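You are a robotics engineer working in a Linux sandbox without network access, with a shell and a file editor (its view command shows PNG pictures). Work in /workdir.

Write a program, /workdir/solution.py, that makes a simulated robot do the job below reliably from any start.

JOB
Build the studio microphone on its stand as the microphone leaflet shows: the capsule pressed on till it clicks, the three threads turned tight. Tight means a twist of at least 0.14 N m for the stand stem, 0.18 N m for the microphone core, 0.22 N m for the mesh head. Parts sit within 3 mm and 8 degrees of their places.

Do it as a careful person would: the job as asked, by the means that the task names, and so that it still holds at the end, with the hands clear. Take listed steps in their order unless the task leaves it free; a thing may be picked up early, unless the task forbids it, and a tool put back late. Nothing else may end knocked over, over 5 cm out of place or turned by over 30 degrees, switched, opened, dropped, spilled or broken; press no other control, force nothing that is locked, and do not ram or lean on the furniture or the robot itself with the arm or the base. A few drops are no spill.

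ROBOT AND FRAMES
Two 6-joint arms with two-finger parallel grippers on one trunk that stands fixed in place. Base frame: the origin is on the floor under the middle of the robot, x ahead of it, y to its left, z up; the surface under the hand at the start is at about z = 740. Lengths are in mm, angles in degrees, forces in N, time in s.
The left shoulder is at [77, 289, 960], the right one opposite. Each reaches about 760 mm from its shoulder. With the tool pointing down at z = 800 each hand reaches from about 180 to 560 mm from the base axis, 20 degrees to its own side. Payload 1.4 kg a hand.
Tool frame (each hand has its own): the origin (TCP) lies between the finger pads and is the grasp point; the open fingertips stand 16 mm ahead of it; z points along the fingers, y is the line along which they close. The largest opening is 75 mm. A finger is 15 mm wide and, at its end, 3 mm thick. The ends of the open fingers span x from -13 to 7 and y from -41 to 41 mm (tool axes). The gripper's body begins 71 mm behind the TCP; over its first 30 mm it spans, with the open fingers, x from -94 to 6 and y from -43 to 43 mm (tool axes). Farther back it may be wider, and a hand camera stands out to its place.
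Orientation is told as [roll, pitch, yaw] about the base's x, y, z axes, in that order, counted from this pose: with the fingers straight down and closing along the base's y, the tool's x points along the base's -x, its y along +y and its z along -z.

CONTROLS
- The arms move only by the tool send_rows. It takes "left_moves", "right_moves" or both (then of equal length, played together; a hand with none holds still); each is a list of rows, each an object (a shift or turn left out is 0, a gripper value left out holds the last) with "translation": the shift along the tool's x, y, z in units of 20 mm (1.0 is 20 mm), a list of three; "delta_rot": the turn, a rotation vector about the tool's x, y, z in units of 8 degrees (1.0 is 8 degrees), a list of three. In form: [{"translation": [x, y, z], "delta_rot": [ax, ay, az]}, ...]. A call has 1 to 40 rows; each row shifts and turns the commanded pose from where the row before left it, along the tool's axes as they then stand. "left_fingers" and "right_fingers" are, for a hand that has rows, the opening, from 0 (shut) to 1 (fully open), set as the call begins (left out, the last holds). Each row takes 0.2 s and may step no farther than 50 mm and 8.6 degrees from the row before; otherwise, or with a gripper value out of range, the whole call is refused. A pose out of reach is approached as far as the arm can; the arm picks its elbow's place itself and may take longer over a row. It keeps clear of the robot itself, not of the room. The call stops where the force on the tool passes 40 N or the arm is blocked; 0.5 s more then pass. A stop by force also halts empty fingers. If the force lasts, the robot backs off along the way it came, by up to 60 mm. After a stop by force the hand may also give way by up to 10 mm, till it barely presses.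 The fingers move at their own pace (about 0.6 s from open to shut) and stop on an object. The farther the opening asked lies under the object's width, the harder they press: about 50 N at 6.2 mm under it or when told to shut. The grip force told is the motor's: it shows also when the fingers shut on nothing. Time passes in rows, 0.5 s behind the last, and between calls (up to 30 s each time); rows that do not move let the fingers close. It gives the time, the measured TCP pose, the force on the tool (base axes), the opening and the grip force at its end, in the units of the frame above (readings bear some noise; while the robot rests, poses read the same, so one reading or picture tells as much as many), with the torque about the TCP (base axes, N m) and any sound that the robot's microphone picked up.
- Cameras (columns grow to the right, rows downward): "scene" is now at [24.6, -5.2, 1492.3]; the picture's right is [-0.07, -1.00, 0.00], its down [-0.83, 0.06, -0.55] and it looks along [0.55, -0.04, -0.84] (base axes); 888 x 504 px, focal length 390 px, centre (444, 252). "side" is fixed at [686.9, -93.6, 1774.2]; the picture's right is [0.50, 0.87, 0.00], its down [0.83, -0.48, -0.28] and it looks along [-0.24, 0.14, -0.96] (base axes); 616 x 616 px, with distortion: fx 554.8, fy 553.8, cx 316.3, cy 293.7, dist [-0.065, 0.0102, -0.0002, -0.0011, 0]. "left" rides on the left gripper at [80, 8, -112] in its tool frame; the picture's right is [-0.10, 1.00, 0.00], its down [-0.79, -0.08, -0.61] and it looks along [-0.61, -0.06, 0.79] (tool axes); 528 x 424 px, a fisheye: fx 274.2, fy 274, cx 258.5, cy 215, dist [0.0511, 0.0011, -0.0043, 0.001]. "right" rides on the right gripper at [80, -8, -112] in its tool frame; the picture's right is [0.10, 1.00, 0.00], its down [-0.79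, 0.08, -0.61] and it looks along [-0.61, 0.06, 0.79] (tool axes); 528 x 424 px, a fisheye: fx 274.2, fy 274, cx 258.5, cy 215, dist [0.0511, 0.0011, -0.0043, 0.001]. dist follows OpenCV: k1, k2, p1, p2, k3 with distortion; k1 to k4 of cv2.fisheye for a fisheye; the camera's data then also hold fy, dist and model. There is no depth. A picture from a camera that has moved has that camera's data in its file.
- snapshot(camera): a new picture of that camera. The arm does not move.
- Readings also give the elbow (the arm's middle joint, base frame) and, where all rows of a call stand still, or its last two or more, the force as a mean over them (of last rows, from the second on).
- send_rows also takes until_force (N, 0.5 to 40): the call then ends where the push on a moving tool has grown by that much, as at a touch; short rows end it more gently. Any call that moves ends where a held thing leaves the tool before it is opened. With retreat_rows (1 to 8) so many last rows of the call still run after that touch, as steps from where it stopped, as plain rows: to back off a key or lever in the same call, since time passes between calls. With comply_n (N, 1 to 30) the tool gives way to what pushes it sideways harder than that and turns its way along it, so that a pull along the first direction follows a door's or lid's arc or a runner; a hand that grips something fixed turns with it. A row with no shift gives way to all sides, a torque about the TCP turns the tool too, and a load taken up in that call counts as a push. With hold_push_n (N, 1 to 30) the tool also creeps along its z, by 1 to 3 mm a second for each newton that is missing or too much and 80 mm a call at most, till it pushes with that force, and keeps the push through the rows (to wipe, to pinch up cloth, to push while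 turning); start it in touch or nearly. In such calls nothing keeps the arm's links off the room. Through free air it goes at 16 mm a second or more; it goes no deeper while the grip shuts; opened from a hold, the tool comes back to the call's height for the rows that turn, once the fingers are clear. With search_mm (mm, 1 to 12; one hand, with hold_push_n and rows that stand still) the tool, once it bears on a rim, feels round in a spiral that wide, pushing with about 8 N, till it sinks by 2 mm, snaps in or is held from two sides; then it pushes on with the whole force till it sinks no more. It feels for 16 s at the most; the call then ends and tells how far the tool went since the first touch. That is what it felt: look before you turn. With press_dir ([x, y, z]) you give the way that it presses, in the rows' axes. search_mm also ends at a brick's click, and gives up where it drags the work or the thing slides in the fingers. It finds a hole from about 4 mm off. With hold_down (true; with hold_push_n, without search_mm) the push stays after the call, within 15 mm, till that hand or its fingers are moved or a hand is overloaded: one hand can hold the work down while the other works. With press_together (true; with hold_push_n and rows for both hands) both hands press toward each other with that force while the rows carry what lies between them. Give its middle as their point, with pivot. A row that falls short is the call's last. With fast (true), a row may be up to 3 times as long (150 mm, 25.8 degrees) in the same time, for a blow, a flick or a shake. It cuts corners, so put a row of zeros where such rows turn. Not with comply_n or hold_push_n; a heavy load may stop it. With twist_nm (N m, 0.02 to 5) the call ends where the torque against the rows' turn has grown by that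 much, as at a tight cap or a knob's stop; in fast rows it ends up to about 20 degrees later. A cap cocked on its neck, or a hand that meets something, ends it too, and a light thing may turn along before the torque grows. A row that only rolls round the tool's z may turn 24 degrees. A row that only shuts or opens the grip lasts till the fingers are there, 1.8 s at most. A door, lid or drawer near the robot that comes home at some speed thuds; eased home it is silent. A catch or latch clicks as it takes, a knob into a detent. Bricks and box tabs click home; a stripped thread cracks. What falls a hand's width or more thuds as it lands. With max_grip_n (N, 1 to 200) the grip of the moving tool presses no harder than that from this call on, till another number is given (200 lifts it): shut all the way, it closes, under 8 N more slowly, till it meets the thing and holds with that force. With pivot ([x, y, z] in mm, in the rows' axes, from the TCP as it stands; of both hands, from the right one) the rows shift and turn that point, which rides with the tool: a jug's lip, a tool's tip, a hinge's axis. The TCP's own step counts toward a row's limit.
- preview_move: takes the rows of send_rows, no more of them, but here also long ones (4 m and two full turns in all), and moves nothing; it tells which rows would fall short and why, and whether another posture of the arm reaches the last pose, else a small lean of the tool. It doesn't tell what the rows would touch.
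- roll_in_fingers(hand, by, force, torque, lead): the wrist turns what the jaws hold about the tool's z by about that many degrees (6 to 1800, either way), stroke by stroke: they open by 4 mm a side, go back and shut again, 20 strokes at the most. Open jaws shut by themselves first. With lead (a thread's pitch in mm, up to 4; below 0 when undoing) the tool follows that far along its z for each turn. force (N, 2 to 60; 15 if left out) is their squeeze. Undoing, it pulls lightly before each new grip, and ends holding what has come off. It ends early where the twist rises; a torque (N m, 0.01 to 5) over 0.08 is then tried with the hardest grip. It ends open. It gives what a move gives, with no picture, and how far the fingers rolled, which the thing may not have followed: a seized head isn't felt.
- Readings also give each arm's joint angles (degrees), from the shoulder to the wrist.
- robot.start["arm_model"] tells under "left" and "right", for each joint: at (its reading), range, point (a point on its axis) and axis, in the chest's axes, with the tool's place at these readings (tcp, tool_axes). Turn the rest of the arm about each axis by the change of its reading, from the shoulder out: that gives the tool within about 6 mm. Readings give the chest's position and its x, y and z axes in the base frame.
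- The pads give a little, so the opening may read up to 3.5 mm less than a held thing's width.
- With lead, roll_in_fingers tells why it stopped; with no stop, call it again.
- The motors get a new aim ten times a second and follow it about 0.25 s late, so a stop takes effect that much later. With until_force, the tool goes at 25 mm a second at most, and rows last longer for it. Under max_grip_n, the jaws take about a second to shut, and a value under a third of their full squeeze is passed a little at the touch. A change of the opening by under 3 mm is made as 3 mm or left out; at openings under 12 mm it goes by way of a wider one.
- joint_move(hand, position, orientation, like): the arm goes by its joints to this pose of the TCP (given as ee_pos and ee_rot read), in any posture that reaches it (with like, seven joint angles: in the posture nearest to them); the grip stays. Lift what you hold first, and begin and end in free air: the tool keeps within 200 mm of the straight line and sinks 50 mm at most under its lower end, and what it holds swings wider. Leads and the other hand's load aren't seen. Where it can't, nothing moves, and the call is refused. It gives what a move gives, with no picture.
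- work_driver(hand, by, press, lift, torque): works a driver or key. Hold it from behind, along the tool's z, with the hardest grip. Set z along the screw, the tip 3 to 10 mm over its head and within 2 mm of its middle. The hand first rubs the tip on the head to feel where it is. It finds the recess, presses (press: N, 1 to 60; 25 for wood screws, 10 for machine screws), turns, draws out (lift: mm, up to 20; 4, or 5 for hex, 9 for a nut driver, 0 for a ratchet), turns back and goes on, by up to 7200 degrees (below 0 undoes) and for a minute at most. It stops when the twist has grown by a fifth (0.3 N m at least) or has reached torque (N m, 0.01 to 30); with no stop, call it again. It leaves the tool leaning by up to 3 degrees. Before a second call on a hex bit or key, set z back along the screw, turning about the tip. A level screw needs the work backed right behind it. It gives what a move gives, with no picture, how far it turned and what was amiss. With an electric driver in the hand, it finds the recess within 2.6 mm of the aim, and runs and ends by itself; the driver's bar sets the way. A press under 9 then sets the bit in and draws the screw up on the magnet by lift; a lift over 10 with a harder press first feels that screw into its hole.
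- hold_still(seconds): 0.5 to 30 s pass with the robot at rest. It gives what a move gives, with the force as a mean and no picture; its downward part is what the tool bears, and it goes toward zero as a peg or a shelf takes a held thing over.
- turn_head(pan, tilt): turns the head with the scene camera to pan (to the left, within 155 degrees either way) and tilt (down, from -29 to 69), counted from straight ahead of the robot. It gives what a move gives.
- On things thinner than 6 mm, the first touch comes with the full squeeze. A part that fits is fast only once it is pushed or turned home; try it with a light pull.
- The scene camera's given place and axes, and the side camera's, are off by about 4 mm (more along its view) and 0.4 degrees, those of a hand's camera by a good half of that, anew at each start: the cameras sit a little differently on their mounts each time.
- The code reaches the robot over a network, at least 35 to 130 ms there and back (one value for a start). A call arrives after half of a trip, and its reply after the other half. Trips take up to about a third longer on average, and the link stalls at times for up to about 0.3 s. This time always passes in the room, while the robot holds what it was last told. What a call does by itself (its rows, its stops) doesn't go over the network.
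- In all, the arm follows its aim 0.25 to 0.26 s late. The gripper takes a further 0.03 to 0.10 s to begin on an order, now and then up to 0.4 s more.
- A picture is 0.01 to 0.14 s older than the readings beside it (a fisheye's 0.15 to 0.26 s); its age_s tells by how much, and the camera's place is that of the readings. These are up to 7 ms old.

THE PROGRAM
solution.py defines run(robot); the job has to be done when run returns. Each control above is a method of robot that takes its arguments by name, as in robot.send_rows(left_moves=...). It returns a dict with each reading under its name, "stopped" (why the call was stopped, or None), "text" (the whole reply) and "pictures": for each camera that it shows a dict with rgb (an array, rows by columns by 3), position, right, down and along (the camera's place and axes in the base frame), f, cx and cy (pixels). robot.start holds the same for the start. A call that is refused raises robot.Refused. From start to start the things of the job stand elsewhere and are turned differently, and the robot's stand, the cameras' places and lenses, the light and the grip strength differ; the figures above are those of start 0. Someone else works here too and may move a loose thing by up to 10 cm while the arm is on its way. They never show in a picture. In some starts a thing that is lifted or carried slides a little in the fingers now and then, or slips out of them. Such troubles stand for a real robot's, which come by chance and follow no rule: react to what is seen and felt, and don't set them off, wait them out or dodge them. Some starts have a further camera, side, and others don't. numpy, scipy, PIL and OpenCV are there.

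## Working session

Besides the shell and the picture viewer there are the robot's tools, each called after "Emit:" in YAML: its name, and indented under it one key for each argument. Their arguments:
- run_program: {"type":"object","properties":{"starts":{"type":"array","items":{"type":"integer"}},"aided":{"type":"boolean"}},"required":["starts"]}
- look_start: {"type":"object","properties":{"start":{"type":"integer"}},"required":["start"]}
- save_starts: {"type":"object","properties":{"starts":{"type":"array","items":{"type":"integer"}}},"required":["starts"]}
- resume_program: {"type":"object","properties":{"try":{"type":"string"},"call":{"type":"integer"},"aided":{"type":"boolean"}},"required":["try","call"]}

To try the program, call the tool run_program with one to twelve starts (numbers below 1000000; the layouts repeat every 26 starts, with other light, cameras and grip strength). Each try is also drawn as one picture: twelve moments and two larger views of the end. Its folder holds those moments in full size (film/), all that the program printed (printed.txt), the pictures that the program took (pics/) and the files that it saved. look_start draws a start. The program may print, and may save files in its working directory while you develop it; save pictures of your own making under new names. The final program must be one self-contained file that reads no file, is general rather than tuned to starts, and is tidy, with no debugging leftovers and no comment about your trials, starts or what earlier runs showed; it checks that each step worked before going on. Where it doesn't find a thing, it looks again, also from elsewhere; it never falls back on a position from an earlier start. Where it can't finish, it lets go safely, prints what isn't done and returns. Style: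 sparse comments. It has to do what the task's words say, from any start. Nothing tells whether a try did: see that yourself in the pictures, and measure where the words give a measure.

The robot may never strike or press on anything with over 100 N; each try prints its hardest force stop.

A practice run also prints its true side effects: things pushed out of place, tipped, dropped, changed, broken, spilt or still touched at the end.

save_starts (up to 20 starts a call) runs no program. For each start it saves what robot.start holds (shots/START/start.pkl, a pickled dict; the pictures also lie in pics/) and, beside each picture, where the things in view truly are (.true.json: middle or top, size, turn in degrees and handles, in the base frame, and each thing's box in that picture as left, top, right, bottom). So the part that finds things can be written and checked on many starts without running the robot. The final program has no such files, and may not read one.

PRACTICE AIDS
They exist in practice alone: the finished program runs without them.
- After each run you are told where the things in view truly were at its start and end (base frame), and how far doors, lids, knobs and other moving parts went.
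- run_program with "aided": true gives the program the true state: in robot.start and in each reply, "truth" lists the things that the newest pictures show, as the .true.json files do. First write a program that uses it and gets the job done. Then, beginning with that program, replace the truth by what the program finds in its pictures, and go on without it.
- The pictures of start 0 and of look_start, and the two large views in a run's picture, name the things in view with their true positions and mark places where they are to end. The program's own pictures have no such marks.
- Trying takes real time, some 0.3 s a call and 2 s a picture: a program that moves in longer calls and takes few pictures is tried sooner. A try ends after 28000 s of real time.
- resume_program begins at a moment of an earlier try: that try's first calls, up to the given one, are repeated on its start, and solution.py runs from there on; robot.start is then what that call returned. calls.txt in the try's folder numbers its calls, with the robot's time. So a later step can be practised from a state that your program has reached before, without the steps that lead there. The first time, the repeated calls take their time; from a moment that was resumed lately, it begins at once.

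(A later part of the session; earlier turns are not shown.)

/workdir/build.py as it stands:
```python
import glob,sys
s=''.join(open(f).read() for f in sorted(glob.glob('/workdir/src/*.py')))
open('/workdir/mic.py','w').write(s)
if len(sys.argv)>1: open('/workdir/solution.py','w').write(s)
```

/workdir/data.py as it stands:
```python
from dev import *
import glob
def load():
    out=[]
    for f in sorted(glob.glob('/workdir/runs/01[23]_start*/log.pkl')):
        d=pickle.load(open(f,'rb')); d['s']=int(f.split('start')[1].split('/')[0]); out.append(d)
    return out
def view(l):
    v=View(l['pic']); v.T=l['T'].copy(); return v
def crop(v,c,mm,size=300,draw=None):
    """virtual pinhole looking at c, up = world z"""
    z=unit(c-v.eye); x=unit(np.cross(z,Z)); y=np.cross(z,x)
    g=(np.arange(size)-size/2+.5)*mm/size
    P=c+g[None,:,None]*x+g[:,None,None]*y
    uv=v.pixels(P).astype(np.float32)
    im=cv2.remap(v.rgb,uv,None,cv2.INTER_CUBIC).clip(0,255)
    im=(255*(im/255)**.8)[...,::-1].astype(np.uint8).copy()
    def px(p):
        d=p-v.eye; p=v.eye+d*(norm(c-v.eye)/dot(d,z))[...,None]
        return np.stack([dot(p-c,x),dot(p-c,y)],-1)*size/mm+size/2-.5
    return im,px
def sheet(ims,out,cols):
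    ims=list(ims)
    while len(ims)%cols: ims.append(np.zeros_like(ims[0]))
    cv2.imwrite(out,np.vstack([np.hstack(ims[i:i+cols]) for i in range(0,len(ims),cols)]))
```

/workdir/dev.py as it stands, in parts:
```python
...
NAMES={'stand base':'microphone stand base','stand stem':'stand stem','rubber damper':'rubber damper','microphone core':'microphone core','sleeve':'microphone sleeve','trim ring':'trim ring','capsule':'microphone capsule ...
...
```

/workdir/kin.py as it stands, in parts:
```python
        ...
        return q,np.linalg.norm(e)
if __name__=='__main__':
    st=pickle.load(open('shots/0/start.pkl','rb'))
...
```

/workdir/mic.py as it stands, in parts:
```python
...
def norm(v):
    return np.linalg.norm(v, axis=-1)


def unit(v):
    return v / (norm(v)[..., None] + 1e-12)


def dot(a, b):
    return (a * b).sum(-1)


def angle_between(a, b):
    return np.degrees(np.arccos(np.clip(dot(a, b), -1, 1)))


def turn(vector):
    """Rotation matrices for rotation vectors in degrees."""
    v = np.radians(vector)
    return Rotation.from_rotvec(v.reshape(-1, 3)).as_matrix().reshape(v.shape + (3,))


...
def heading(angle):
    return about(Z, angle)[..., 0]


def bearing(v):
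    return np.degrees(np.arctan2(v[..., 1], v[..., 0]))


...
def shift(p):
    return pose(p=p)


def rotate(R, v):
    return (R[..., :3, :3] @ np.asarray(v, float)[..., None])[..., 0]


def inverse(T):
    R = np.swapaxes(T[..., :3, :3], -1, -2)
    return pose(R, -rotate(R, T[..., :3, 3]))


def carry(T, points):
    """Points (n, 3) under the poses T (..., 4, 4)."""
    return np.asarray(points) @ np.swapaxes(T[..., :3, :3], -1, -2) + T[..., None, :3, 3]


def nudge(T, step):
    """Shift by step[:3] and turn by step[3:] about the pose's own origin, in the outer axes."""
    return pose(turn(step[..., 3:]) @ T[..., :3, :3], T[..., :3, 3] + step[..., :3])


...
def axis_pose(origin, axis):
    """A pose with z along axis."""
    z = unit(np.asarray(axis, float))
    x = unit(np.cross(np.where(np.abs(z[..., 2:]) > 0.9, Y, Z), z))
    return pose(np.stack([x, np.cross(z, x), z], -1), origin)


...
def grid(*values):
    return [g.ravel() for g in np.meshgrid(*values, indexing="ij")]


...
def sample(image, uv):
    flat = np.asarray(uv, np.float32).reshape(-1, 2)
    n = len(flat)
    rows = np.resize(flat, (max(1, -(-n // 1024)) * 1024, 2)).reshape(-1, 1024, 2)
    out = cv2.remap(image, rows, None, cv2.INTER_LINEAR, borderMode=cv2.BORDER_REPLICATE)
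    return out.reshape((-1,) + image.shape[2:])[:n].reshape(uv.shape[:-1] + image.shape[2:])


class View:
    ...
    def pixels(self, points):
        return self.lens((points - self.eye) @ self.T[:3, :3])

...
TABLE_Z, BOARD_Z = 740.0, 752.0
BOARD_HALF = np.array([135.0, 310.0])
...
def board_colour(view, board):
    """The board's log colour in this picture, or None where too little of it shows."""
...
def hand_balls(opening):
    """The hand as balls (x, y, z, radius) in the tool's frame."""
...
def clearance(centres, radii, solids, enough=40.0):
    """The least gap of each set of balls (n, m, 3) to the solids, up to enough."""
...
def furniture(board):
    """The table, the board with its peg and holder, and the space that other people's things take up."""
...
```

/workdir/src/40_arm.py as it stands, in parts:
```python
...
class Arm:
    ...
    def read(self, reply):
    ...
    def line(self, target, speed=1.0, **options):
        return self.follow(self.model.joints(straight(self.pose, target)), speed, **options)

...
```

View /workdir/pics/a.png

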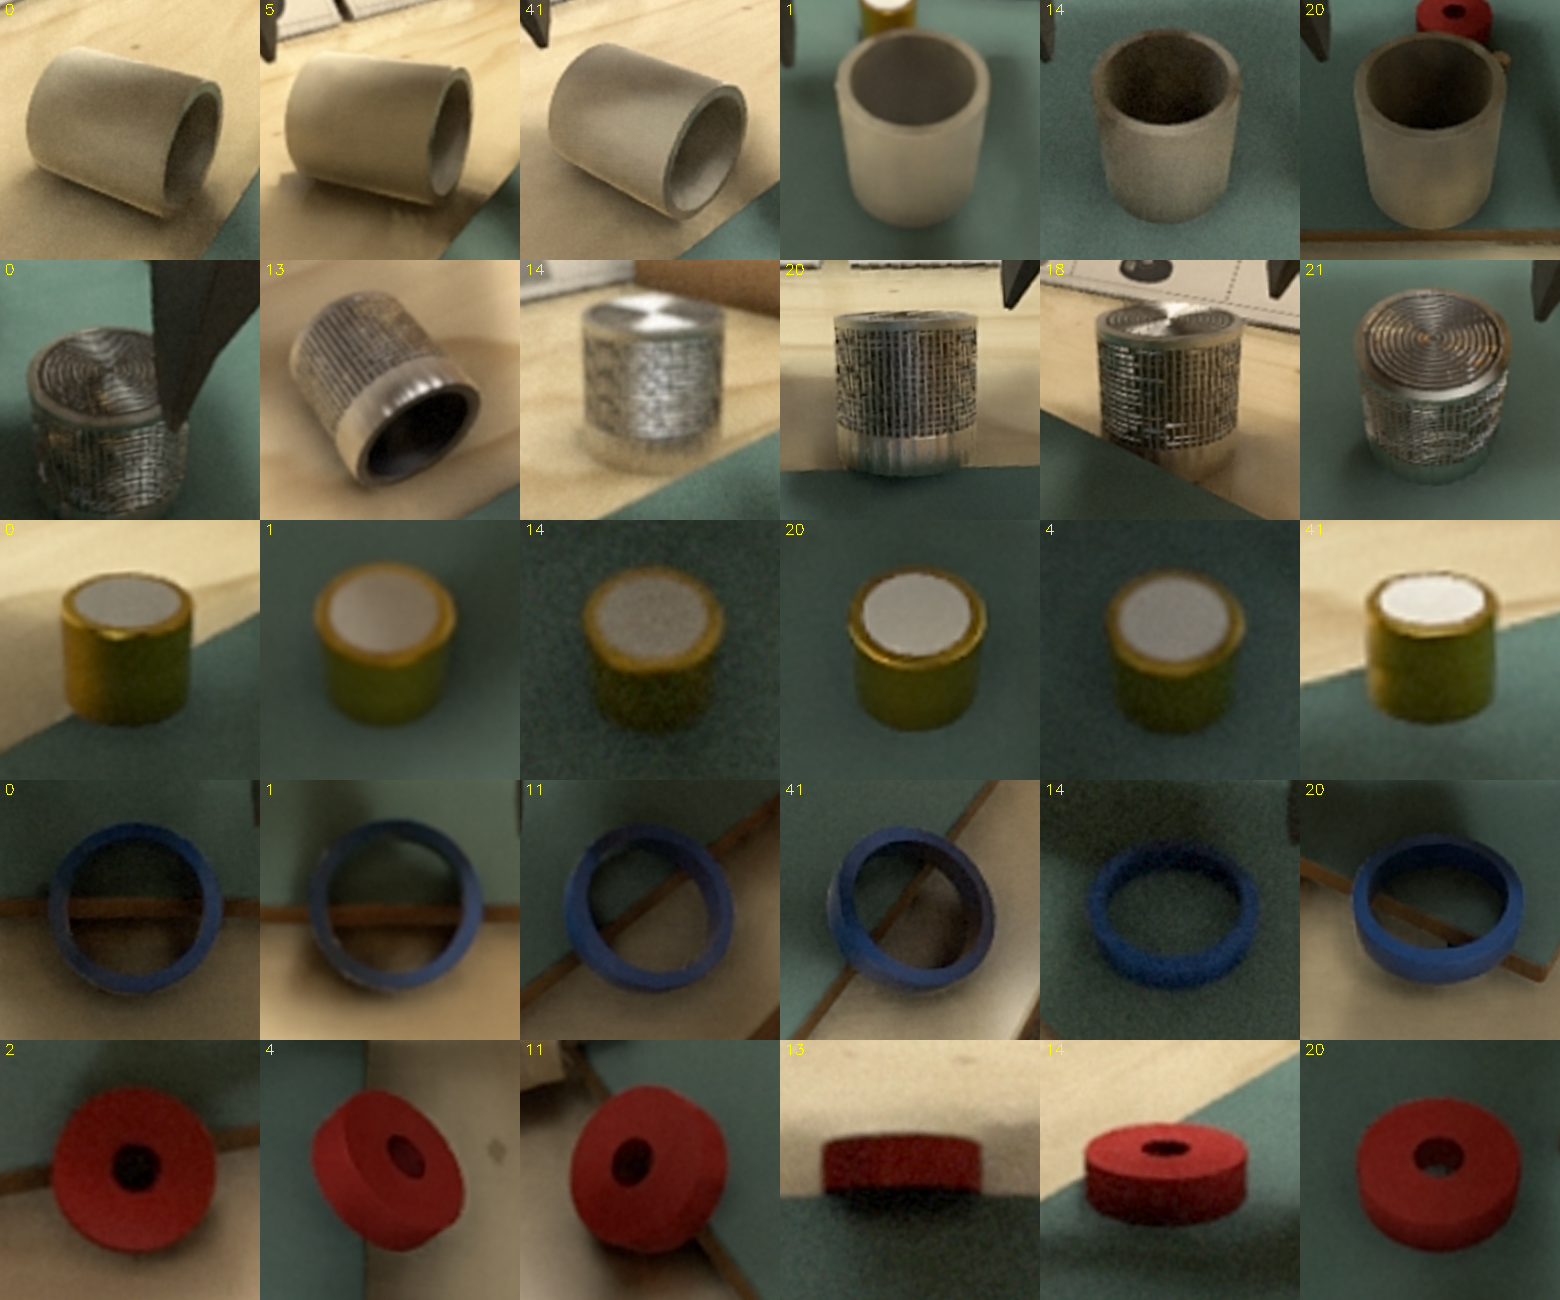

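```bash
cd /workdir; cat > src/30_parts.py <<'E'


# ---------------------------------------------------------------- parts

# A cylinder (half: radius, half height) or a box (three half sizes), and the room to leave round it.
Solid = namedtuple("Solid", "T half pad")
Band = namedtuple("Band", "radius low high")
LOOKS = ["hole", "black", "metal", "mesh", "works", "red", "blue", "beige", "gold", "white"]


class Part:
    """A round part. Its profile runs from the middle of the underside to that of the top, as (r, z, look).

    pose is where the part is believed to lie, None while that is unknown.
    """

    def __init__(self, name, profile, grips=(0,), squeeze=30, either_way=False):
        self.name, self.squeeze, self.either_way = name, squeeze, either_way
        corners = np.array([(0, 0)] + [corner[:2] for corner in profile], float)
        self.sides = [(a, b, corner[2]) for a, b, corner in zip(corners, corners[1:], profile)]
        self.bands = [Band(a[0], a[1], b[1]) for a, b, _ in self.sides if a[0] == b[0]]
        self.grips = [self.bands[k] for k in grips]
        self.radius, self.height = corners.max(0)
        self.hull = self._surface(3.5)[0]
        self.skin = self._surface(np.sqrt(self.radius * min(self.height, 50)) / 5)
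        self.pose = None
        self.fitted = False

    def _surface(self, spacing):
        """Points on the surface, their normals scaled by area, and their looks."""
        rings = []
        for a, b, look in self.sides:
            rows = max(1, round(norm(b - a) / spacing))
            for k in range(rows if look else 0):
                (r, z), (dr, dz) = a + (b - a) * (k + 0.5) / rows, (b - a) / rows
                n = max(4, round(2 * np.pi * r / spacing))
                out = heading((np.arange(n) + k / 2) * 360 / n)
                rings.append((r * out + z * Z, (dz * out - dr * Z) * 2 * np.pi * r / n, np.full(n, LOOKS.index(look))))
        return tuple(map(np.concatenate, zip(*rings)))

    def outline(self, eye, spacing):
        """Points, directions and lengths of the edges that face an eye given in the part's frame."""
        edges = []
        for (a, b, _), (_, c, _) in zip(self.sides, self.sides[1:]):
            n = max(8, round(2 * np.pi * b[0] / spacing))
            out = heading(np.arange(n) * 360 / n)
            points = b[0] * out + b[1] * Z
            faces = [dot(dz * out - dr * Z, eye - points) > 0 for dr, dz in (b - a, c - b)]
            seen = faces[0] | faces[1]
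            edges.append((points[seen], np.cross(Z, out[seen]), np.full(seen.sum(), 2 * np.pi * b[0] / n)))
        for r, low, high in self.bands:
            n = max(2, round((high - low) / spacing))
            heights = low + (np.arange(n) + 0.5) * (high - low) / n
            for sign in (1, -1) if norm(eye[:2]) > r else ():
                out = heading(bearing(eye) + sign * np.degrees(np.arccos(r / norm(eye[:2]))))
                edges.append((r * out + np.outer(heights, Z), np.tile(Z, (n, 1)), np.full(n, (high - low) / n)))
        return tuple(map(np.concatenate, zip(*edges)))

    def middle(self, T=None):
        T = self.pose if T is None else T
        return T[..., :3, 3] + T[..., :3, 2] * self.height / 2

    def around(self, middle, axis):
        return axis_pose(middle - unit(axis) * self.height / 2, axis)

    def solids(self, pad, T=None):
        T = self.pose if T is None else T
        return [Solid(T @ shift([0, 0, (b.low + b.high) / 2]), (b.radius, (b.high - b.low) / 2), pad)
                for b in self.bands]

    def balls(self):
        """Points along the rims and walls, as balls without radius."""
        out = heading(np.arange(0, 360, 30.0))
        points = [b.radius * out + z * Z for b in self.bands
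                  for z in np.linspace(b.low, b.high, 2 + int((b.high - b.low) / 25))]
        return np.c_[np.vstack(points), np.zeros(12 * len(points))]

    def lowest(self, T):
        """Height of the lowest point under the poses T."""
        up = T[..., 2, 2]
        return T[..., 2, 3] + np.min([z * up - b.radius * np.sqrt(np.maximum(0, 1 - up * up))
                                      for b in self.bands for z in (b.low, b.high)], 0)

    def rest(self, T, board):
        """The poses T (n, 4, 4), raised or lowered till the part touches the table or the board."""
        inside = (BOARD_HALF - np.abs(carry(inverse(board), self.middle(T))[:, :2])).min(1)
        lift = np.where(inside > 0, BOARD_Z, TABLE_Z) - self.lowest(T)
        edge = np.abs(inside) < np.hypot(self.radius, self.height / 2)
        points = carry(inverse(board) @ T[edge], self.hull)
        over = (np.abs(points[..., 0]) < BOARD_HALF[0]) & (np.abs(points[..., 1]) < BOARD_HALF[1])
        lift[edge] = np.maximum(TABLE_Z - self.lowest(T[edge]), np.where(over, -points[..., 2], -np.inf).max(1))
        return shift(np.outer(lift, Z)) @ T


def make_parts():
    return [
        Part("stand base", [(72, 0, "black"), (72, 14, "black"), (19, 14, "black"), (12, 24, "black"),
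                            (5, 24, "black"), (5, 33, "metal"), (0, 33, "metal")]),
        Part("stand stem", [(5, 0, "hole"), (12, 0, "metal"), (12, 42, "metal"), (4.7, 42, "metal"),
                            (4.7, 62, "metal"), (0, 62, "metal")]),
        Part("rubber damper", [(5.5, 0, None), (17, 0, "red"), (17, 10, "red"), (5.5, 10, "red"), (0, 10, None)],
             squeeze=10, either_way=True),
        Part("microphone core", [(5, 0, "hole"), (22, 0, "black"), (22, 18, "black"), (16, 18, "black"),
                                 (16, 68, "works"), (17.5, 68, "metal"), (17.5, 82, "metal"), (2.5, 82, "metal"),
                                 (2.5, 91, "gold"), (0, 91, "gold")], grips=(0, 1, 2)),
        Part("sleeve", [(18, 0, "hole"), (22, 0, "beige"), (22, 48, "beige"), (18, 48, "beige"), (0, 48, "hole")],
             squeeze=15, either_way=True),
        Part("trim ring", [(18.5, 0, None), (23, 0, "blue"), (23, 9, "blue"), (18.5, 9, "blue"), (0, 9, None)],
             squeeze=12, either_way=True),
        Part("capsule", [(2.5, 0, "hole"), (12.5, 0, "gold"), (12.5, 20, "gold"), (10, 20, "gold"), (0, 20, "white")]),
        Part("mesh head", [(18, 0, "hole"), (22.5, 0, "metal"), (22.5, 11, "metal"), (22.5, 46, "mesh"),
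                           (0, 46, "mesh")])]
E
cat > src/37_sight.py <<'E'


# ---------------------------------------------------------------- finding parts

def hidden(points, eye, solids):
    """Which points the solids hide from the eye."""
    steps = np.r_[1, 2.5, 5, 8, np.arange(12, 60, 6), np.arange(60, 260, 10)]
    rays = points[:, None] + steps[:, None] * unit(eye - points)[:, None]
    return clearance(rays, np.zeros(len(steps)), [solid._replace(pad=0) for solid in solids], 0.0) < -0.3


def edge_map(view):
    """Colour slopes along the picture's columns and rows, relative to the light around."""
    smooth = cv2.GaussianBlur(view.rgb, (0, 0), 0.8)
    light = cv2.GaussianBlur(view.rgb, (0, 0), 3.0) + 14
    slopes = [np.gradient(smooth, axis=k) / light for k in (1, 0)]
    return [2.5 * s - 1.8 * s.mean(-1, keepdims=True) for s in slopes]


def edge_score(view, part, T, solids):
    """A function that tells how well edges in the picture follow the part's outline, for poses near T."""
    eye = carry(inverse(T), view.eye[None])[0]
    scale = view.focal[0] / norm(eye)
    points, tangents, lengths = part.outline(eye, max(1.5, 2.5 / scale))
    world = carry(T, points)
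    uv = view.pixels(world)
    along = (view.pixels(world + 0.1 * rotate(T, tangents)) - uv) / 0.1
    seen = view.inside(uv, 3) & ~hidden(world, view.eye, solids + part.solids(0, T))
    points, weights, along = points[seen], (lengths * norm(along))[seen], unit(along[seen])

    def score(poses):
        uv = view.pixels(carry(poses, points))
        gx, gy = (sample(slope, uv) for slope in view.slopes)
        across = norm(gx * along[:, 1:] - gy * along[:, :1])
        stray = norm(gx * along[:, :1] + gy * along[:, 1:])
        return np.sqrt(np.maximum(across - stray, 0) + 0.004) @ weights

    return score, weights.sum()


def climb(score_near, place, spread, rounds=9, count=120):
    """Finds the best parameters by drawing ever closer samples. place turns parameters into poses."""
    draw = np.random.default_rng(0)
    x, shape = np.zeros(len(spread)), np.diag(np.square(spread, dtype=float))
    for k in range(rounds):
        if k % 3 == 0:
            score = score_near(place(x[None])[0])
        trials = np.vstack([x, draw.multivariate_normal(x, shape, count)])
        best = trials[np.argsort(-score(place(trials), trials))[:count // 8]]
        weights = np.linspace(2, 0.2, len(best))
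        shape = 0.25 * shape + 0.75 * np.einsum("n,ni,nj->ij", weights, best - x, best - x) / weights.sum()
        x = weights @ best / weights.sum()
    return x
E
python3 build.py; cat > t15.py <<'E'
from data import *
import time
D=load(); parts={p.name:p for p in make_parts()}
def drawfit(v,p,T,mm,size=260,sol=[]):
    im,px=crop(v,p.middle(T),mm,size); eye=carry(inverse(T),v.eye[None])[0]
    P=carry(T,p.outline(eye,1.5)[0]); P=P[~hidden(P,v.eye,sol+p.solids(0,T))]
    for u in px(P): cv2.circle(im,tuple((u*16).astype(int)),6,(255,0,255),-1,cv2.LINE_AA,4)
    return im
if __name__=='__main__':
  fits={}
  for name,p in list(parts.items())[1:]:
    ims=[]; t0=time.time()
    for d in D:
        ls=[l for l in d['log'] if l.get('what')==name]
        if not ls: continue
        t=ls[-1]['truth'][NAMES[name]]; ls=[l for l in ls if l['truth'][NAMES[name]]['centre']==t['centre']]
        c=np.array(t['centre'])+d['off']; vs=[view(l) for l in ls]; sol=furniture(d['board'])[1:2]
        for v in vs: v.slopes=edge_map(v)
        tl=np.radians(t['tilt']); best=[]
        for az in([0] if t['tilt']<5 else np.arange(0,360,15)):
            T=p.around(c,heading(az)*np.sin(tl)+Z*np.cos(tl))
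            s=[edge_score(v,p,T,sol) for v in vs]; best.append((sum(f(T[None])[0] for f,_ in s)/sum(w for _,w in s),az,T))
        res=[]
        for _,az,T0 in sorted(best,key=lambda b:-b[0])[:3]:
            def place(x): return p.around(c+x[:,:3],rotate(turn(x[:,3:]@T0[:3,:2].T),T0[:3,2]))
            def near(T):
                s=[edge_score(v,p,T,sol) for v in vs]
                return lambda P,x: sum(f(P) for f,_ in s)/sum(w for _,w in s)-1e-3*(x[:,:3]**2).sum(1)
            x=climb(near,place,[1,1,1,4,4],12); T=place(x[None])[0]; res.append((near(T)(T[None],x[None])[0],x,T))
        s,x,T=max(res,key=lambda r:r[0]); fits[d['s'],name]=(T,t['centre'])
        print(name,d['s'],'%.2f'%s,x[:3],t['tilt'],'%.1f'%angle_between(T[:3,2],Z))
        ims.append(drawfit(vs[-1],p,T,1.35*np.hypot(p.height,2*p.radius)*.9,300,sol))
    print(time.time()-t0); sheet(ims,'pics/fit_%s.png'%name.split()[-1],5)
  pickle.dump(fits,open('fits.pkl','wb'))
E
python3 t15.py
```

```text
stand stem 0 0.35 [ 0.6  1.  -0.1] 90 91.1
stand stem 3 0.33 [0.7 0.8 0.8] 90 90.2
stand stem 1 0.34 [-1.8  0.7  0.8] 90 90.3
stand stem 11 0.36 [-1.  -0.8 -0.6] 84 81.6
stand stem 13 0.28 [-0.7  1.2  0.1] 90 90.9
stand stem 14 0.40 [-1.2  0.1 -0. ] 90 91.1
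stand stem 18 0.30 [-2.7 -0.4  1. ] 90 90.7
stand stem 2 0.29 [1.2 1.7 2. ] 90 90.0
stand stem 20 0.31 [-2.8 -0.7  0.4] 64 61.5
stand stem 21 0.39 [ 0.5  0.5 -0.3] 90 90.5
stand stem 4 0.34 [-0.9  0.1  0.3] 90 90.4
stand stem 41 0.34 [ 0.3  1.  -0.4] 90 89.4
stand stem 5 0.36 [-1.1  1.   1.2] 90 88.5
4.227350473403931
rubber damper 0 0.59 [0.5 0.5 0.1] 0 0.9
rubber damper 3 0.64 [0.3 0.4 0.5] 0 1.9
rubber damper 1 0.58 [-0.8  0.9  0.1] 0 2.3
rubber damper 11 0.58 [-0.6  0.3  0.3] 39 42.3
rubber damper 13 0.54 [-0.   1.7  1. ] 38 32.5
rubber damper 14 0.63 [ 0.6  0.6 -0.1] 0 1.4
rubber damper 18 0.65 [-1.9  0.7  0.6] 0 0.5
rubber damper 2 0.62 [-1.4 -0.2  0.9] 32 33.2
rubber damper 20 0.63 [-1.8 -0.1 -0.2] 0 1.0
rubber damper 21 0.63 [-0.5  1.2  0.1] 0 1.5
rubber damper 4 0.63 [-0.2  0.1  0.2] 39 41.1
rubber damper 41 0.59 [-0.1  0.3  0.4] 0 0.9
rubber damper 5 0.54 [ 3.9  2.3 -0.4] 0 2.4
1.8899168968200684
microphone core 0 0.34 [1.9 0.6 1.4] 94 93.2
microphone core 3 0.36 [-0.3  0.2  1.4] 94 92.5
microphone core 1 0.34 [-0.4 -0.1  0.5] 79 78.2
microphone core 11 0.35 [-0.2  0.5  1.5] 94 93.2
microphone core 13 0.30 [-1.9  0.9  1.4] 94 92.9
microphone core 14 0.32 [-0.3 -1.   1.5] 94 92.9
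microphone core 18 0.36 [-2.6 -0.7  1.3] 94 92.7
microphone core 2 0.33 [-1.3  0.   0.6] 90 89.4
microphone core 20 0.36 [-0.1 -0.7  0.8] 79 78.8
microphone core 21 0.37 [-0.7  0.3  1. ] 94 92.6
microphone core 4 0.39 [-1.2  1.7  0.1] 104 103.6
microphone core 41 0.38 [0.  0.5 1.2] 105 103.9
microphone core 5 0.31 [-0.7 -1.2  0.2] 94 94.4
9.862682104110718
sleeve 0 0.35 [1.  0.1 0. ] 90 89.6
sleeve 3 0.41 [0.1 0.1 0.9] 0 0.2
sleeve 1 0.41 [-1.   1.   1.6] 0 0.2
sleeve 11 0.40 [-0.2  0.4  0.6] 0 0.3
sleeve 13 0.41 [-1.9 -0.3  0.4] 0 0.0
sleeve 14 0.43 [-0.6  0.7  0.7] 0 0.3
sleeve 18 0.45 [-1.3 -0.5  0.9] 0 0.2
sleeve 2 0.42 [-0.9  1.   0.5] 0 0.1
sleeve 20 0.44 [-1.3  0.1 -0.1] 0 0.4
sleeve 21 0.46 [0.4 0.2 1.3] 0 0.5
sleeve 4 0.46 [-1.8  0.4  0.6] 0 0.5
sleeve 41 0.38 [ 1.  -0.1  0.3] 90 89.6
sleeve 5 0.35 [ 3.4 -1.8  0.2] 90 90.2
2.5397396087646484
trim ring 0 0.52 [ 0.3 -1.1  0.4] 27 27.7
trim ring 3 0.51 [-0.8 -0.2  1.4] 0 2.0
trim ring 1 0.49 [ 1.6 -1.4 -0.2] 31 32.7
trim ring 11 0.47 [-0.2 -0.1  0.7] 27 28.5
trim ring 13 0.48 [ 1.5 -0.1  1.1] 0 1.5
trim ring 14 0.44 [ 0.2 -1.1  0.7] 0 1.8
trim ring 18 0.26 [ 1.4 -2.5 -2.3] 0 42.2
trim ring 2 0.52 [ 1.6 -1.3  0.5] 0 1.4
trim ring 20 0.53 [ 1.9 -1.2  1.1] 0 1.2
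trim ring 21 0.51 [-0.7 -0.2  0.8] 0 1.4
trim ring 4 0.45 [ 0.5 -1.4  1.2] 0 1.8
trim ring 41 0.52 [-0.3 -1.3 -0.7] 26 27.5
trim ring 5 0.46 [-3.3  0.9  1.5] 0 1.2
2.4760591983795166
capsule 0 0.54 [ 1.3 -0.5 -0.2] 0 2.8
capsule 3 0.60 [-0.2  0.5  0.6] 0 1.8
capsule 1 0.55 [-0.2  0.9  1.2] 0 2.1
capsule 11 0.17 [ 0.4 -0.9  0.7] 0 19.4
capsule 13 0.52 [0.4 1.4 0.5] 0 2.1
capsule 14 0.51 [ 0.4 -0.8  0.9] 0 3.4
capsule 18 0.56 [ 2.1 -0.5  0.4] 0 0.5
capsule 2 0.57 [-0.4  0.8  1.2] 0 1.6
capsule 20 0.61 [ 1.3 -0.   0.9] 0 2.0
capsule 4 0.54 [ 0.8 -0.8  0.2] 0 3.8
capsule 41 0.56 [ 1.2 -1.  -0.3] 0 4.2
capsule 5 0.53 [-1.9  0.9  1.2] 0 1.6
1.090024471282959
mesh head 0 0.18 [0.7 1.7 1.3] 0 17.9
mesh head 1 0.33 [1.2 0.4 0.7] 0 3.1
mesh head 11 0.31 [ 0.3 -0.5 -0.9] 0 1.0
mesh head 13 0.37 [1.  2.1 1.7] 90 89.6
mesh head 14 0.35 [ 0.1 -1.5  2.9] 0 0.3
mesh head 18 0.34 [1.  1.1 0.8] 0 1.8
mesh head 2 0.37 [ 1.2 -0.2  0.8] 0 0.6
mesh head 20 0.34 [0.6 1.3 1.9] 20 22.7
mesh head 21 0.34 [-0.7  0.1  0.9] 0 1.5
mesh head 4 0.31 [0.3 0.4 1.4] 0 2.0
mesh head 41 0.38 [-0.2 -0.7  0.7] 0 0.9
mesh head 5 0.31 [-0.9 -0.7  0.7] 0 1.1
2.007673501968384
```

View /workdir/pics/fit_core.png

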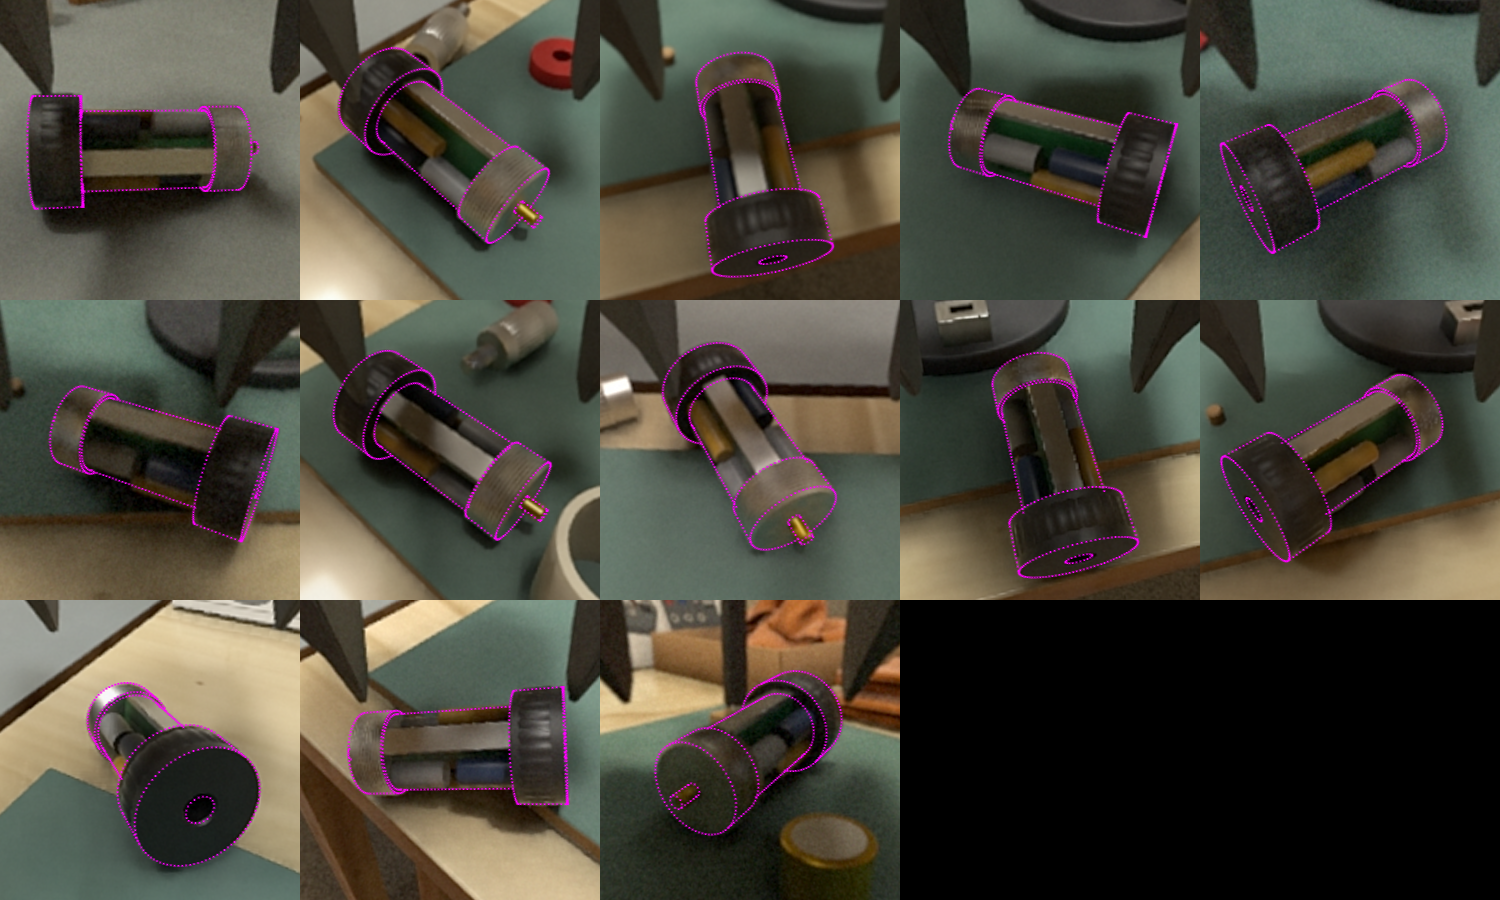

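```bash
cd /workdir; cat > t16.py <<'E'
from data import *
D=load(); fits=pickle.load(open('fits.pkl','rb'))
bad={(18,'trim ring'),(11,'capsule'),(0,'mesh head')}
PR={
'stand stem':(lambda h,rb,zb,rs,zs,z0:[(h,z0,'hole'),(rb,z0,'metal'),(rb,zb,'metal'),(rs,zb,'metal'),(rs,zs,'metal'),(0,zs,'metal')],[5,12,42,4.7,62,0]),
'rubber damper':(lambda h,r,z:[(h,0,None),(r,0,'red'),(r,z,'red'),(h,z,'red'),(0,z,None)],[5.5,17,10]),
'microphone core':(lambda h,rc,zc,rm,zm,rt,zt,rp,zp:[(h,0,'hole'),(rc,0,'black'),(rc,zc,'black'),(rm,zc,'black'),(rm,zm,'works'),(rt,zm,'metal'),(rt,zt,'metal'),(rp,zt,'metal'),(rp,zp,'gold'),(0,zp,'gold')],[5,22,18,16,68,17.5,82,2.5,91]),
'sleeve':(lambda h,r,z:[(h,0,'hole'),(r,0,'beige'),(r,z,'beige'),(h,z,'beige'),(0,z,'hole')],[18,22,48]),
'trim ring':(lambda h,r,z:[(h,0,None),(r,0,'blue'),(r,z,'blue'),(h,z,'blue'),(0,z,None)],[18.5,23,9]),
'capsule':(lambda r,z,w,c:[(2.5,0,'hole'),(r,0,'gold'),(r,z-c,'gold'),(w,z,'gold'),(0,z,'white')],[12.5,20,10,.5]),
'mesh head':(lambda h,r,zb,rm,z,rt,zt:[(h,0,'hole'),(r,0,'metal'),(r,zb,'metal'),(rm,zb+.01,'metal'),(rm,z,'mesh'),(rt,zt,'metal'),(0,zt,'mesh')],[18,22.5,11,22.2,44,20,46])}
for name,(f,x) in PR.items():
    x=np.array(x,float); S=[]
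    for d in D:
        if (d['s'],name) not in fits or (d['s'],name) in bad: continue
        T,c=fits[d['s'],name]; vs=[view(l) for l in d['log'] if l.get('what')==name and l['truth'][NAMES[name]]['centre']==c]
        for v in vs: v.slopes=edge_map(v); S.append([v,T])
    def tot(x):
        p=Part(name,f(*x)); s=[edge_score(v,p,T,[]) for v,T in S]
        return np.mean([a(T[None])[0]/w for (a,w),(v,T) in zip(s,S)])
    for it in range(2):
        p=Part(name,f(*x))
        for s in S:
            v,T0=s; place=lambda y: nudge(T0,np.c_[y[:,:2],0*y[:,0],y[:,2:]@T0[:3,:2].T])
            def near(T):
                a,w=edge_score(v,p,T,[]); return lambda P,y: a(P)/w-2e-3*(y[:,2:]**2).sum(1)
            s[1]=place(climb(near,place,[.6,.6,.5,.5],6,60)[None])[0]
        for k in range(len(x)):
            ds=np.arange(-1.5,1.51,.25) if it==0 else np.arange(-.6,.61,.15); sc=[tot(x+dd*np.eye(len(x))[k]) for dd in ds]; x[k]+=ds[np.argmax(sc)]
        print(name,x.round(2).tolist(),'%.3f'%max(sc))
E
time python3 t16.py
```

```text
stand stem [5.0, 12.0, 42.0, 4.45, 62.0, 0.0] 0.346
stand stem [5.0, 12.0, 42.0, 4.45, 62.0, 0.0] 0.347
rubber damper [4.75, 16.75, 9.75] 0.623
rubber damper [4.75, 16.75, 9.75] 0.627
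microphone core [6.0, 21.75, 17.75, 16.5, 68.0, 17.5, 82.0, 2.75, 90.75] 0.356
microphone core [6.0, 21.75, 17.75, 16.5, 68.0, 17.5, 82.0, 2.75, 90.9] 0.359
sleeve [18.25, 22.0, 48.0] 0.419
sleeve [18.25, 22.0, 48.0] 0.420
trim ring [18.5, 22.75, 8.75] 0.507
trim ring [18.35, 22.75, 8.75] 0.509
capsule [12.5, 20.0, 9.75, 0.5] 0.555
capsule [12.5, 20.0, 9.75, 0.35] 0.558
mesh head [18.25, 22.5, 11.5, 22.45, 44.5, 20.25, 46.0] 0.340
mesh head [18.7, 22.5, 11.8, 22.6, 45.1, 20.25, 46.0] 0.348
real	0m56.593s
user	0m56.430s
sys	0m0.352s
```

```bash
cd /workdir; python3 - <<'E'
s=open('src/30_parts.py').read()
s=s[:s.index('def make_parts')]+'''def make_parts():
    return [
        Part("stand base", [(72, 0, "black"), (72, 14, "black"), (19, 14, "black"), (12, 24, "black"),
                            (4.6, 24, "black"), (4.6, 33, "metal"), (0, 33, "metal")]),
        Part("stand stem", [(5, 0, "hole"), (12, 0, "metal"), (12, 42, "metal"), (4.5, 42, "metal"),
                            (4.5, 62, "metal"), (0, 62, "metal")]),
        Part("rubber damper", [(4.8, 0, None), (16.8, 0, "red"), (16.8, 10, "red"), (4.8, 10, "red"), (0, 10, None)],
             squeeze=10, either_way=True),
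        Part("microphone core", [(5.5, 0, "hole"), (21.8, 0, "black"), (21.8, 18, "black"), (16.5, 18, "black"),
                                 (16.5, 68, "works"), (17.5, 68, "metal"), (17.5, 82, "metal"), (2.7, 82, "metal"),
                                 (2.7, 91, "gold"), (0, 91, "gold")], grips=(0, 1, 2)),
        Part("sleeve", [(18.2, 0, "hole"), (22, 0, "beige"), (22, 48, "beige"), (18.2, 48, "beige"), (0, 48, "hole")],
             squeeze=15, either_way=True),
        Part("trim ring", [(18.4, 0, None), (22.8, 0, "blue"), (22.8, 9, "blue"), (18.4, 9, "blue"), (0, 9, None)],
             squeeze=12, either_way=True),
        Part("capsule", [(2.7, 0, "hole"), (12.5, 0, "gold"), (12.5, 19.7, "gold"), (9.8, 20, "gold"), (0, 20, "white")]),
        Part("mesh head", [(18.5, 0, "hole"), (22.5, 0, "metal"), (22.5, 11.7, "metal"), (22.5, 45, "mesh"),
                           (20.2, 46, "metal"), (0, 46, "mesh")])]
'''
open('src/30_parts.py','w').write(s)
E
python3 build.py; cat > t17.py <<'E'
from data import *
import collections
D=load(); fits=pickle.load(open('fits.pkl','rb')); parts={p.name:p for p in make_parts()}
bad={(18,'trim ring'),(11,'capsule'),(0,'mesh head')}
S=collections.defaultdict(list)
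for d in D:
    for l in d['log']:
        v=view(l); c=board_colour(v,d['board'])
        if c is None: continue
        if l['cam']!='scene': hs=[Solid(l['tool']@shift(b[:3]),(b[3],b[3]),0) for b in hand_balls(75)[:-4]]
        else: hs=[]
        print(d['s'],l['cam'],c.round(2)) if l['cam']=='scene' or l is d['log'][1] else 0
        F=v.log-c; F=np.stack([F[...,0]-F[...,1],F[...,2]-F[...,1],F.mean(-1)],-1)
        for n,p in parts.items():
            if n=='stand base': T=d['board']@shift([10,0,0])
            elif (d['s'],n) not in fits or (d['s'],n) in bad or fits[d['s'],n][1]!=l['truth'][NAMES[n]]['centre']: continue
            else: T=fits[d['s'],n][0]
            if norm(T[:3,3]-v.eye)>450 and l['cam']!='scene': continue
            P,N,L=p.skin; P=carry(T,P); N=rotate(T,N); uv=v.pixels(P)
            ok=(dot(unit(N),unit(v.eye-P))>.35)&v.inside(uv)
            if not ok.any(): continue
            ok[ok]=~hidden(P[ok],v.eye,p.solids(0,T)+furniture(d['board'])[1:2]+hs)
            for k in np.unique(L[ok]): S[LOOKS[k],n].append(sample(F,uv[ok&(L==k)]))
        for nm,(x0,x1,y0,y1) in dict(board=(-120,120,-300,300),wood=(160,320,-250,330),grey=(-150,300,380,560)).items():
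            x,y=grid(np.arange(x0,x1,25.),np.arange(y0,y1,25.)); P=carry(d['board'],np.c_[x,y,0*x]); uv=v.pixels(P); ok=v.inside(uv)
            if ok.any(): ok[ok]=~hidden(P[ok]+Z,v.eye,hs+parts['stand base'].solids(0,d['board']))
            if ok.any(): S['bg',nm].append(sample(F,uv[ok]))
np.set_printoptions(precision=2)
im=np.full((3*330,8*200,3),255,np.uint8)
for k,(key,v) in enumerate(sorted(S.items())):
    a=np.vstack(v); print(key,len(a),np.percentile(a,[10,50,90],axis=0).T.ravel())
    r,c=divmod(k,8); o=np.array([c*200,r*330])
    for (i,j,oy) in((0,1,80),(0,2,240)):
        H=np.histogram2d(-a[:,j]*(50 if j==1 else 28)+80,a[:,i]*60+50,bins=(np.arange(161),np.arange(199)))[0]
        im[o[1]+oy-80:o[1]+oy+80,o[0]:o[0]+198]=(255*(1-np.minimum(1,H/np.percentile(H[H>0],97))**.5))[...,None]
        cv2.line(im,(o[0],o[1]+oy),(o[0]+198,o[1]+oy),(0,0,255)); cv2.line(im,(o[0]+50,o[1]),(o[0]+50,o[1]+320),(0,0,255))
    cv2.putText(im,' '.join(key),(o[0],o[1]+12),0,.45,(255,0,0))
cv2.imwrite('pics/a.png',im); pickle.dump(dict(S),open('colours.pkl','wb'))
E
python3 t17.py
```

```text
0 scene [4.4 4.6 4.4]
0 left [4.6 4.8 4.6]
3 scene [4.4 4.6 4.5]
3 left [4.5 4.7 4.5]
1 scene [4.5 4.7 4.5]
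1 left [4.7 4.9 4.7]
11 scene [4.4 4.7 4.5]
11 left [4.5 4.7 4.6]
13 scene [4.5 4.7 4.5]
13 left [4.6 4.8 4.7]
14 scene [4.4 4.6 4.5]
14 left [4.6 4.8 4.7]
18 scene [4.3 4.5 4.3]
18 left [4.4 4.6 4.5]
2 scene [4.3 4.5 4.4]
2 left [4.6 4.7 4.6]
20 scene [4.4 4.6 4.5]
20 left [4.4 4.7 4.6]
21 scene [4.4 4.6 4.5]
21 left [4.6 4.8 4.7]
4 scene [4.4 4.7 4.6]
4 left [4.6 4.8 4.7]
41 scene [4.5 4.7 4.5]
41 left [4.7 4.9 4.7]
5 scene [4.5 4.7 4.5]
5 left [4.8 5.  4.8]
('beige', 'sleeve') 6243 [ 0.25  0.3   0.37 -0.2  -0.1  -0.04 -0.63  0.02  0.56]
('bg', 'board') 35143 [-0.02  0.01  0.34 -0.11 -0.    0.01 -1.12 -0.08  0.04]
('bg', 'grey') 17097 [ 0.21  0.23  0.41 -0.15  0.05  0.06 -1.39  0.18  0.31]
('bg', 'wood') 32485 [ 0.3   0.35  0.38 -0.2  -0.16 -0.06 -1.32  0.52  0.62]
('black', 'microphone core') 3385 [ 0.17  0.3   0.42 -0.24 -0.04  0.07 -1.79 -1.25 -0.66]
('black', 'stand base') 21603 [ 0.2   0.26  0.3  -0.04  0.08  0.1  -1.28 -0.52 -0.39]
('blue', 'trim ring') 10961 [-0.3  -0.1   0.24  0.16  0.48  0.63 -1.24 -0.61 -0.17]
('gold', 'capsule') 6964 [ 0.13  0.26  0.45 -1.45 -0.73 -0.09 -1.47 -0.84  0.14]
('gold', 'microphone core') 200 [ 0.17  0.3   0.45 -1.   -0.55 -0.12 -1.11 -0.6  -0.02]
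('hole', 'mesh head') 147 [ 0.24  0.3   0.39 -0.13  0.02  0.11 -2.64 -2.07 -1.08]
('hole', 'microphone core') 104 [ 0.19  0.26  0.38 -0.11  0.05  0.12 -2.76 -2.39 -1.4 ]
('hole', 'sleeve') 2680 [ 0.3   0.34  0.41 -0.31 -0.16 -0.09 -1.34 -0.74 -0.21]
('hole', 'stand stem') 102 [ 0.13  0.32  0.49 -0.35 -0.16 -0.03 -2.36 -1.36 -0.62]
('mesh', 'mesh head') 5030 [ 0.2   0.28  0.37 -0.16 -0.02  0.06 -1.12 -0.27  0.28]
('metal', 'mesh head') 2421 [ 0.03  0.27  0.38 -0.19 -0.06  0.02 -1.11 -0.3   0.24]
('metal', 'microphone core') 2095 [ 0.06  0.28  0.38 -0.21 -0.07  0.02 -1.   -0.43  0.05]
('metal', 'stand base') 688 [ 0.26  0.29  0.33 -0.05  0.01  0.05 -0.38 -0.05  0.24]
('metal', 'stand stem') 7356 [ 0.14  0.3   0.39 -0.2  -0.07  0.03 -0.83 -0.27  0.29]
('red', 'rubber damper') 18512 [ 0.88  1.45  1.68 -0.18 -0.05  0.01 -1.45 -0.64 -0.26]
('white', 'capsule') 2820 [ 0.23  0.27  0.34 -0.1   0.01  0.06 -0.17  0.63  0.8 ]
('works', 'microphone core') 4735 [ 0.04  0.28  0.49 -0.61 -0.06  0.13 -1.6  -0.59  0.13]
```

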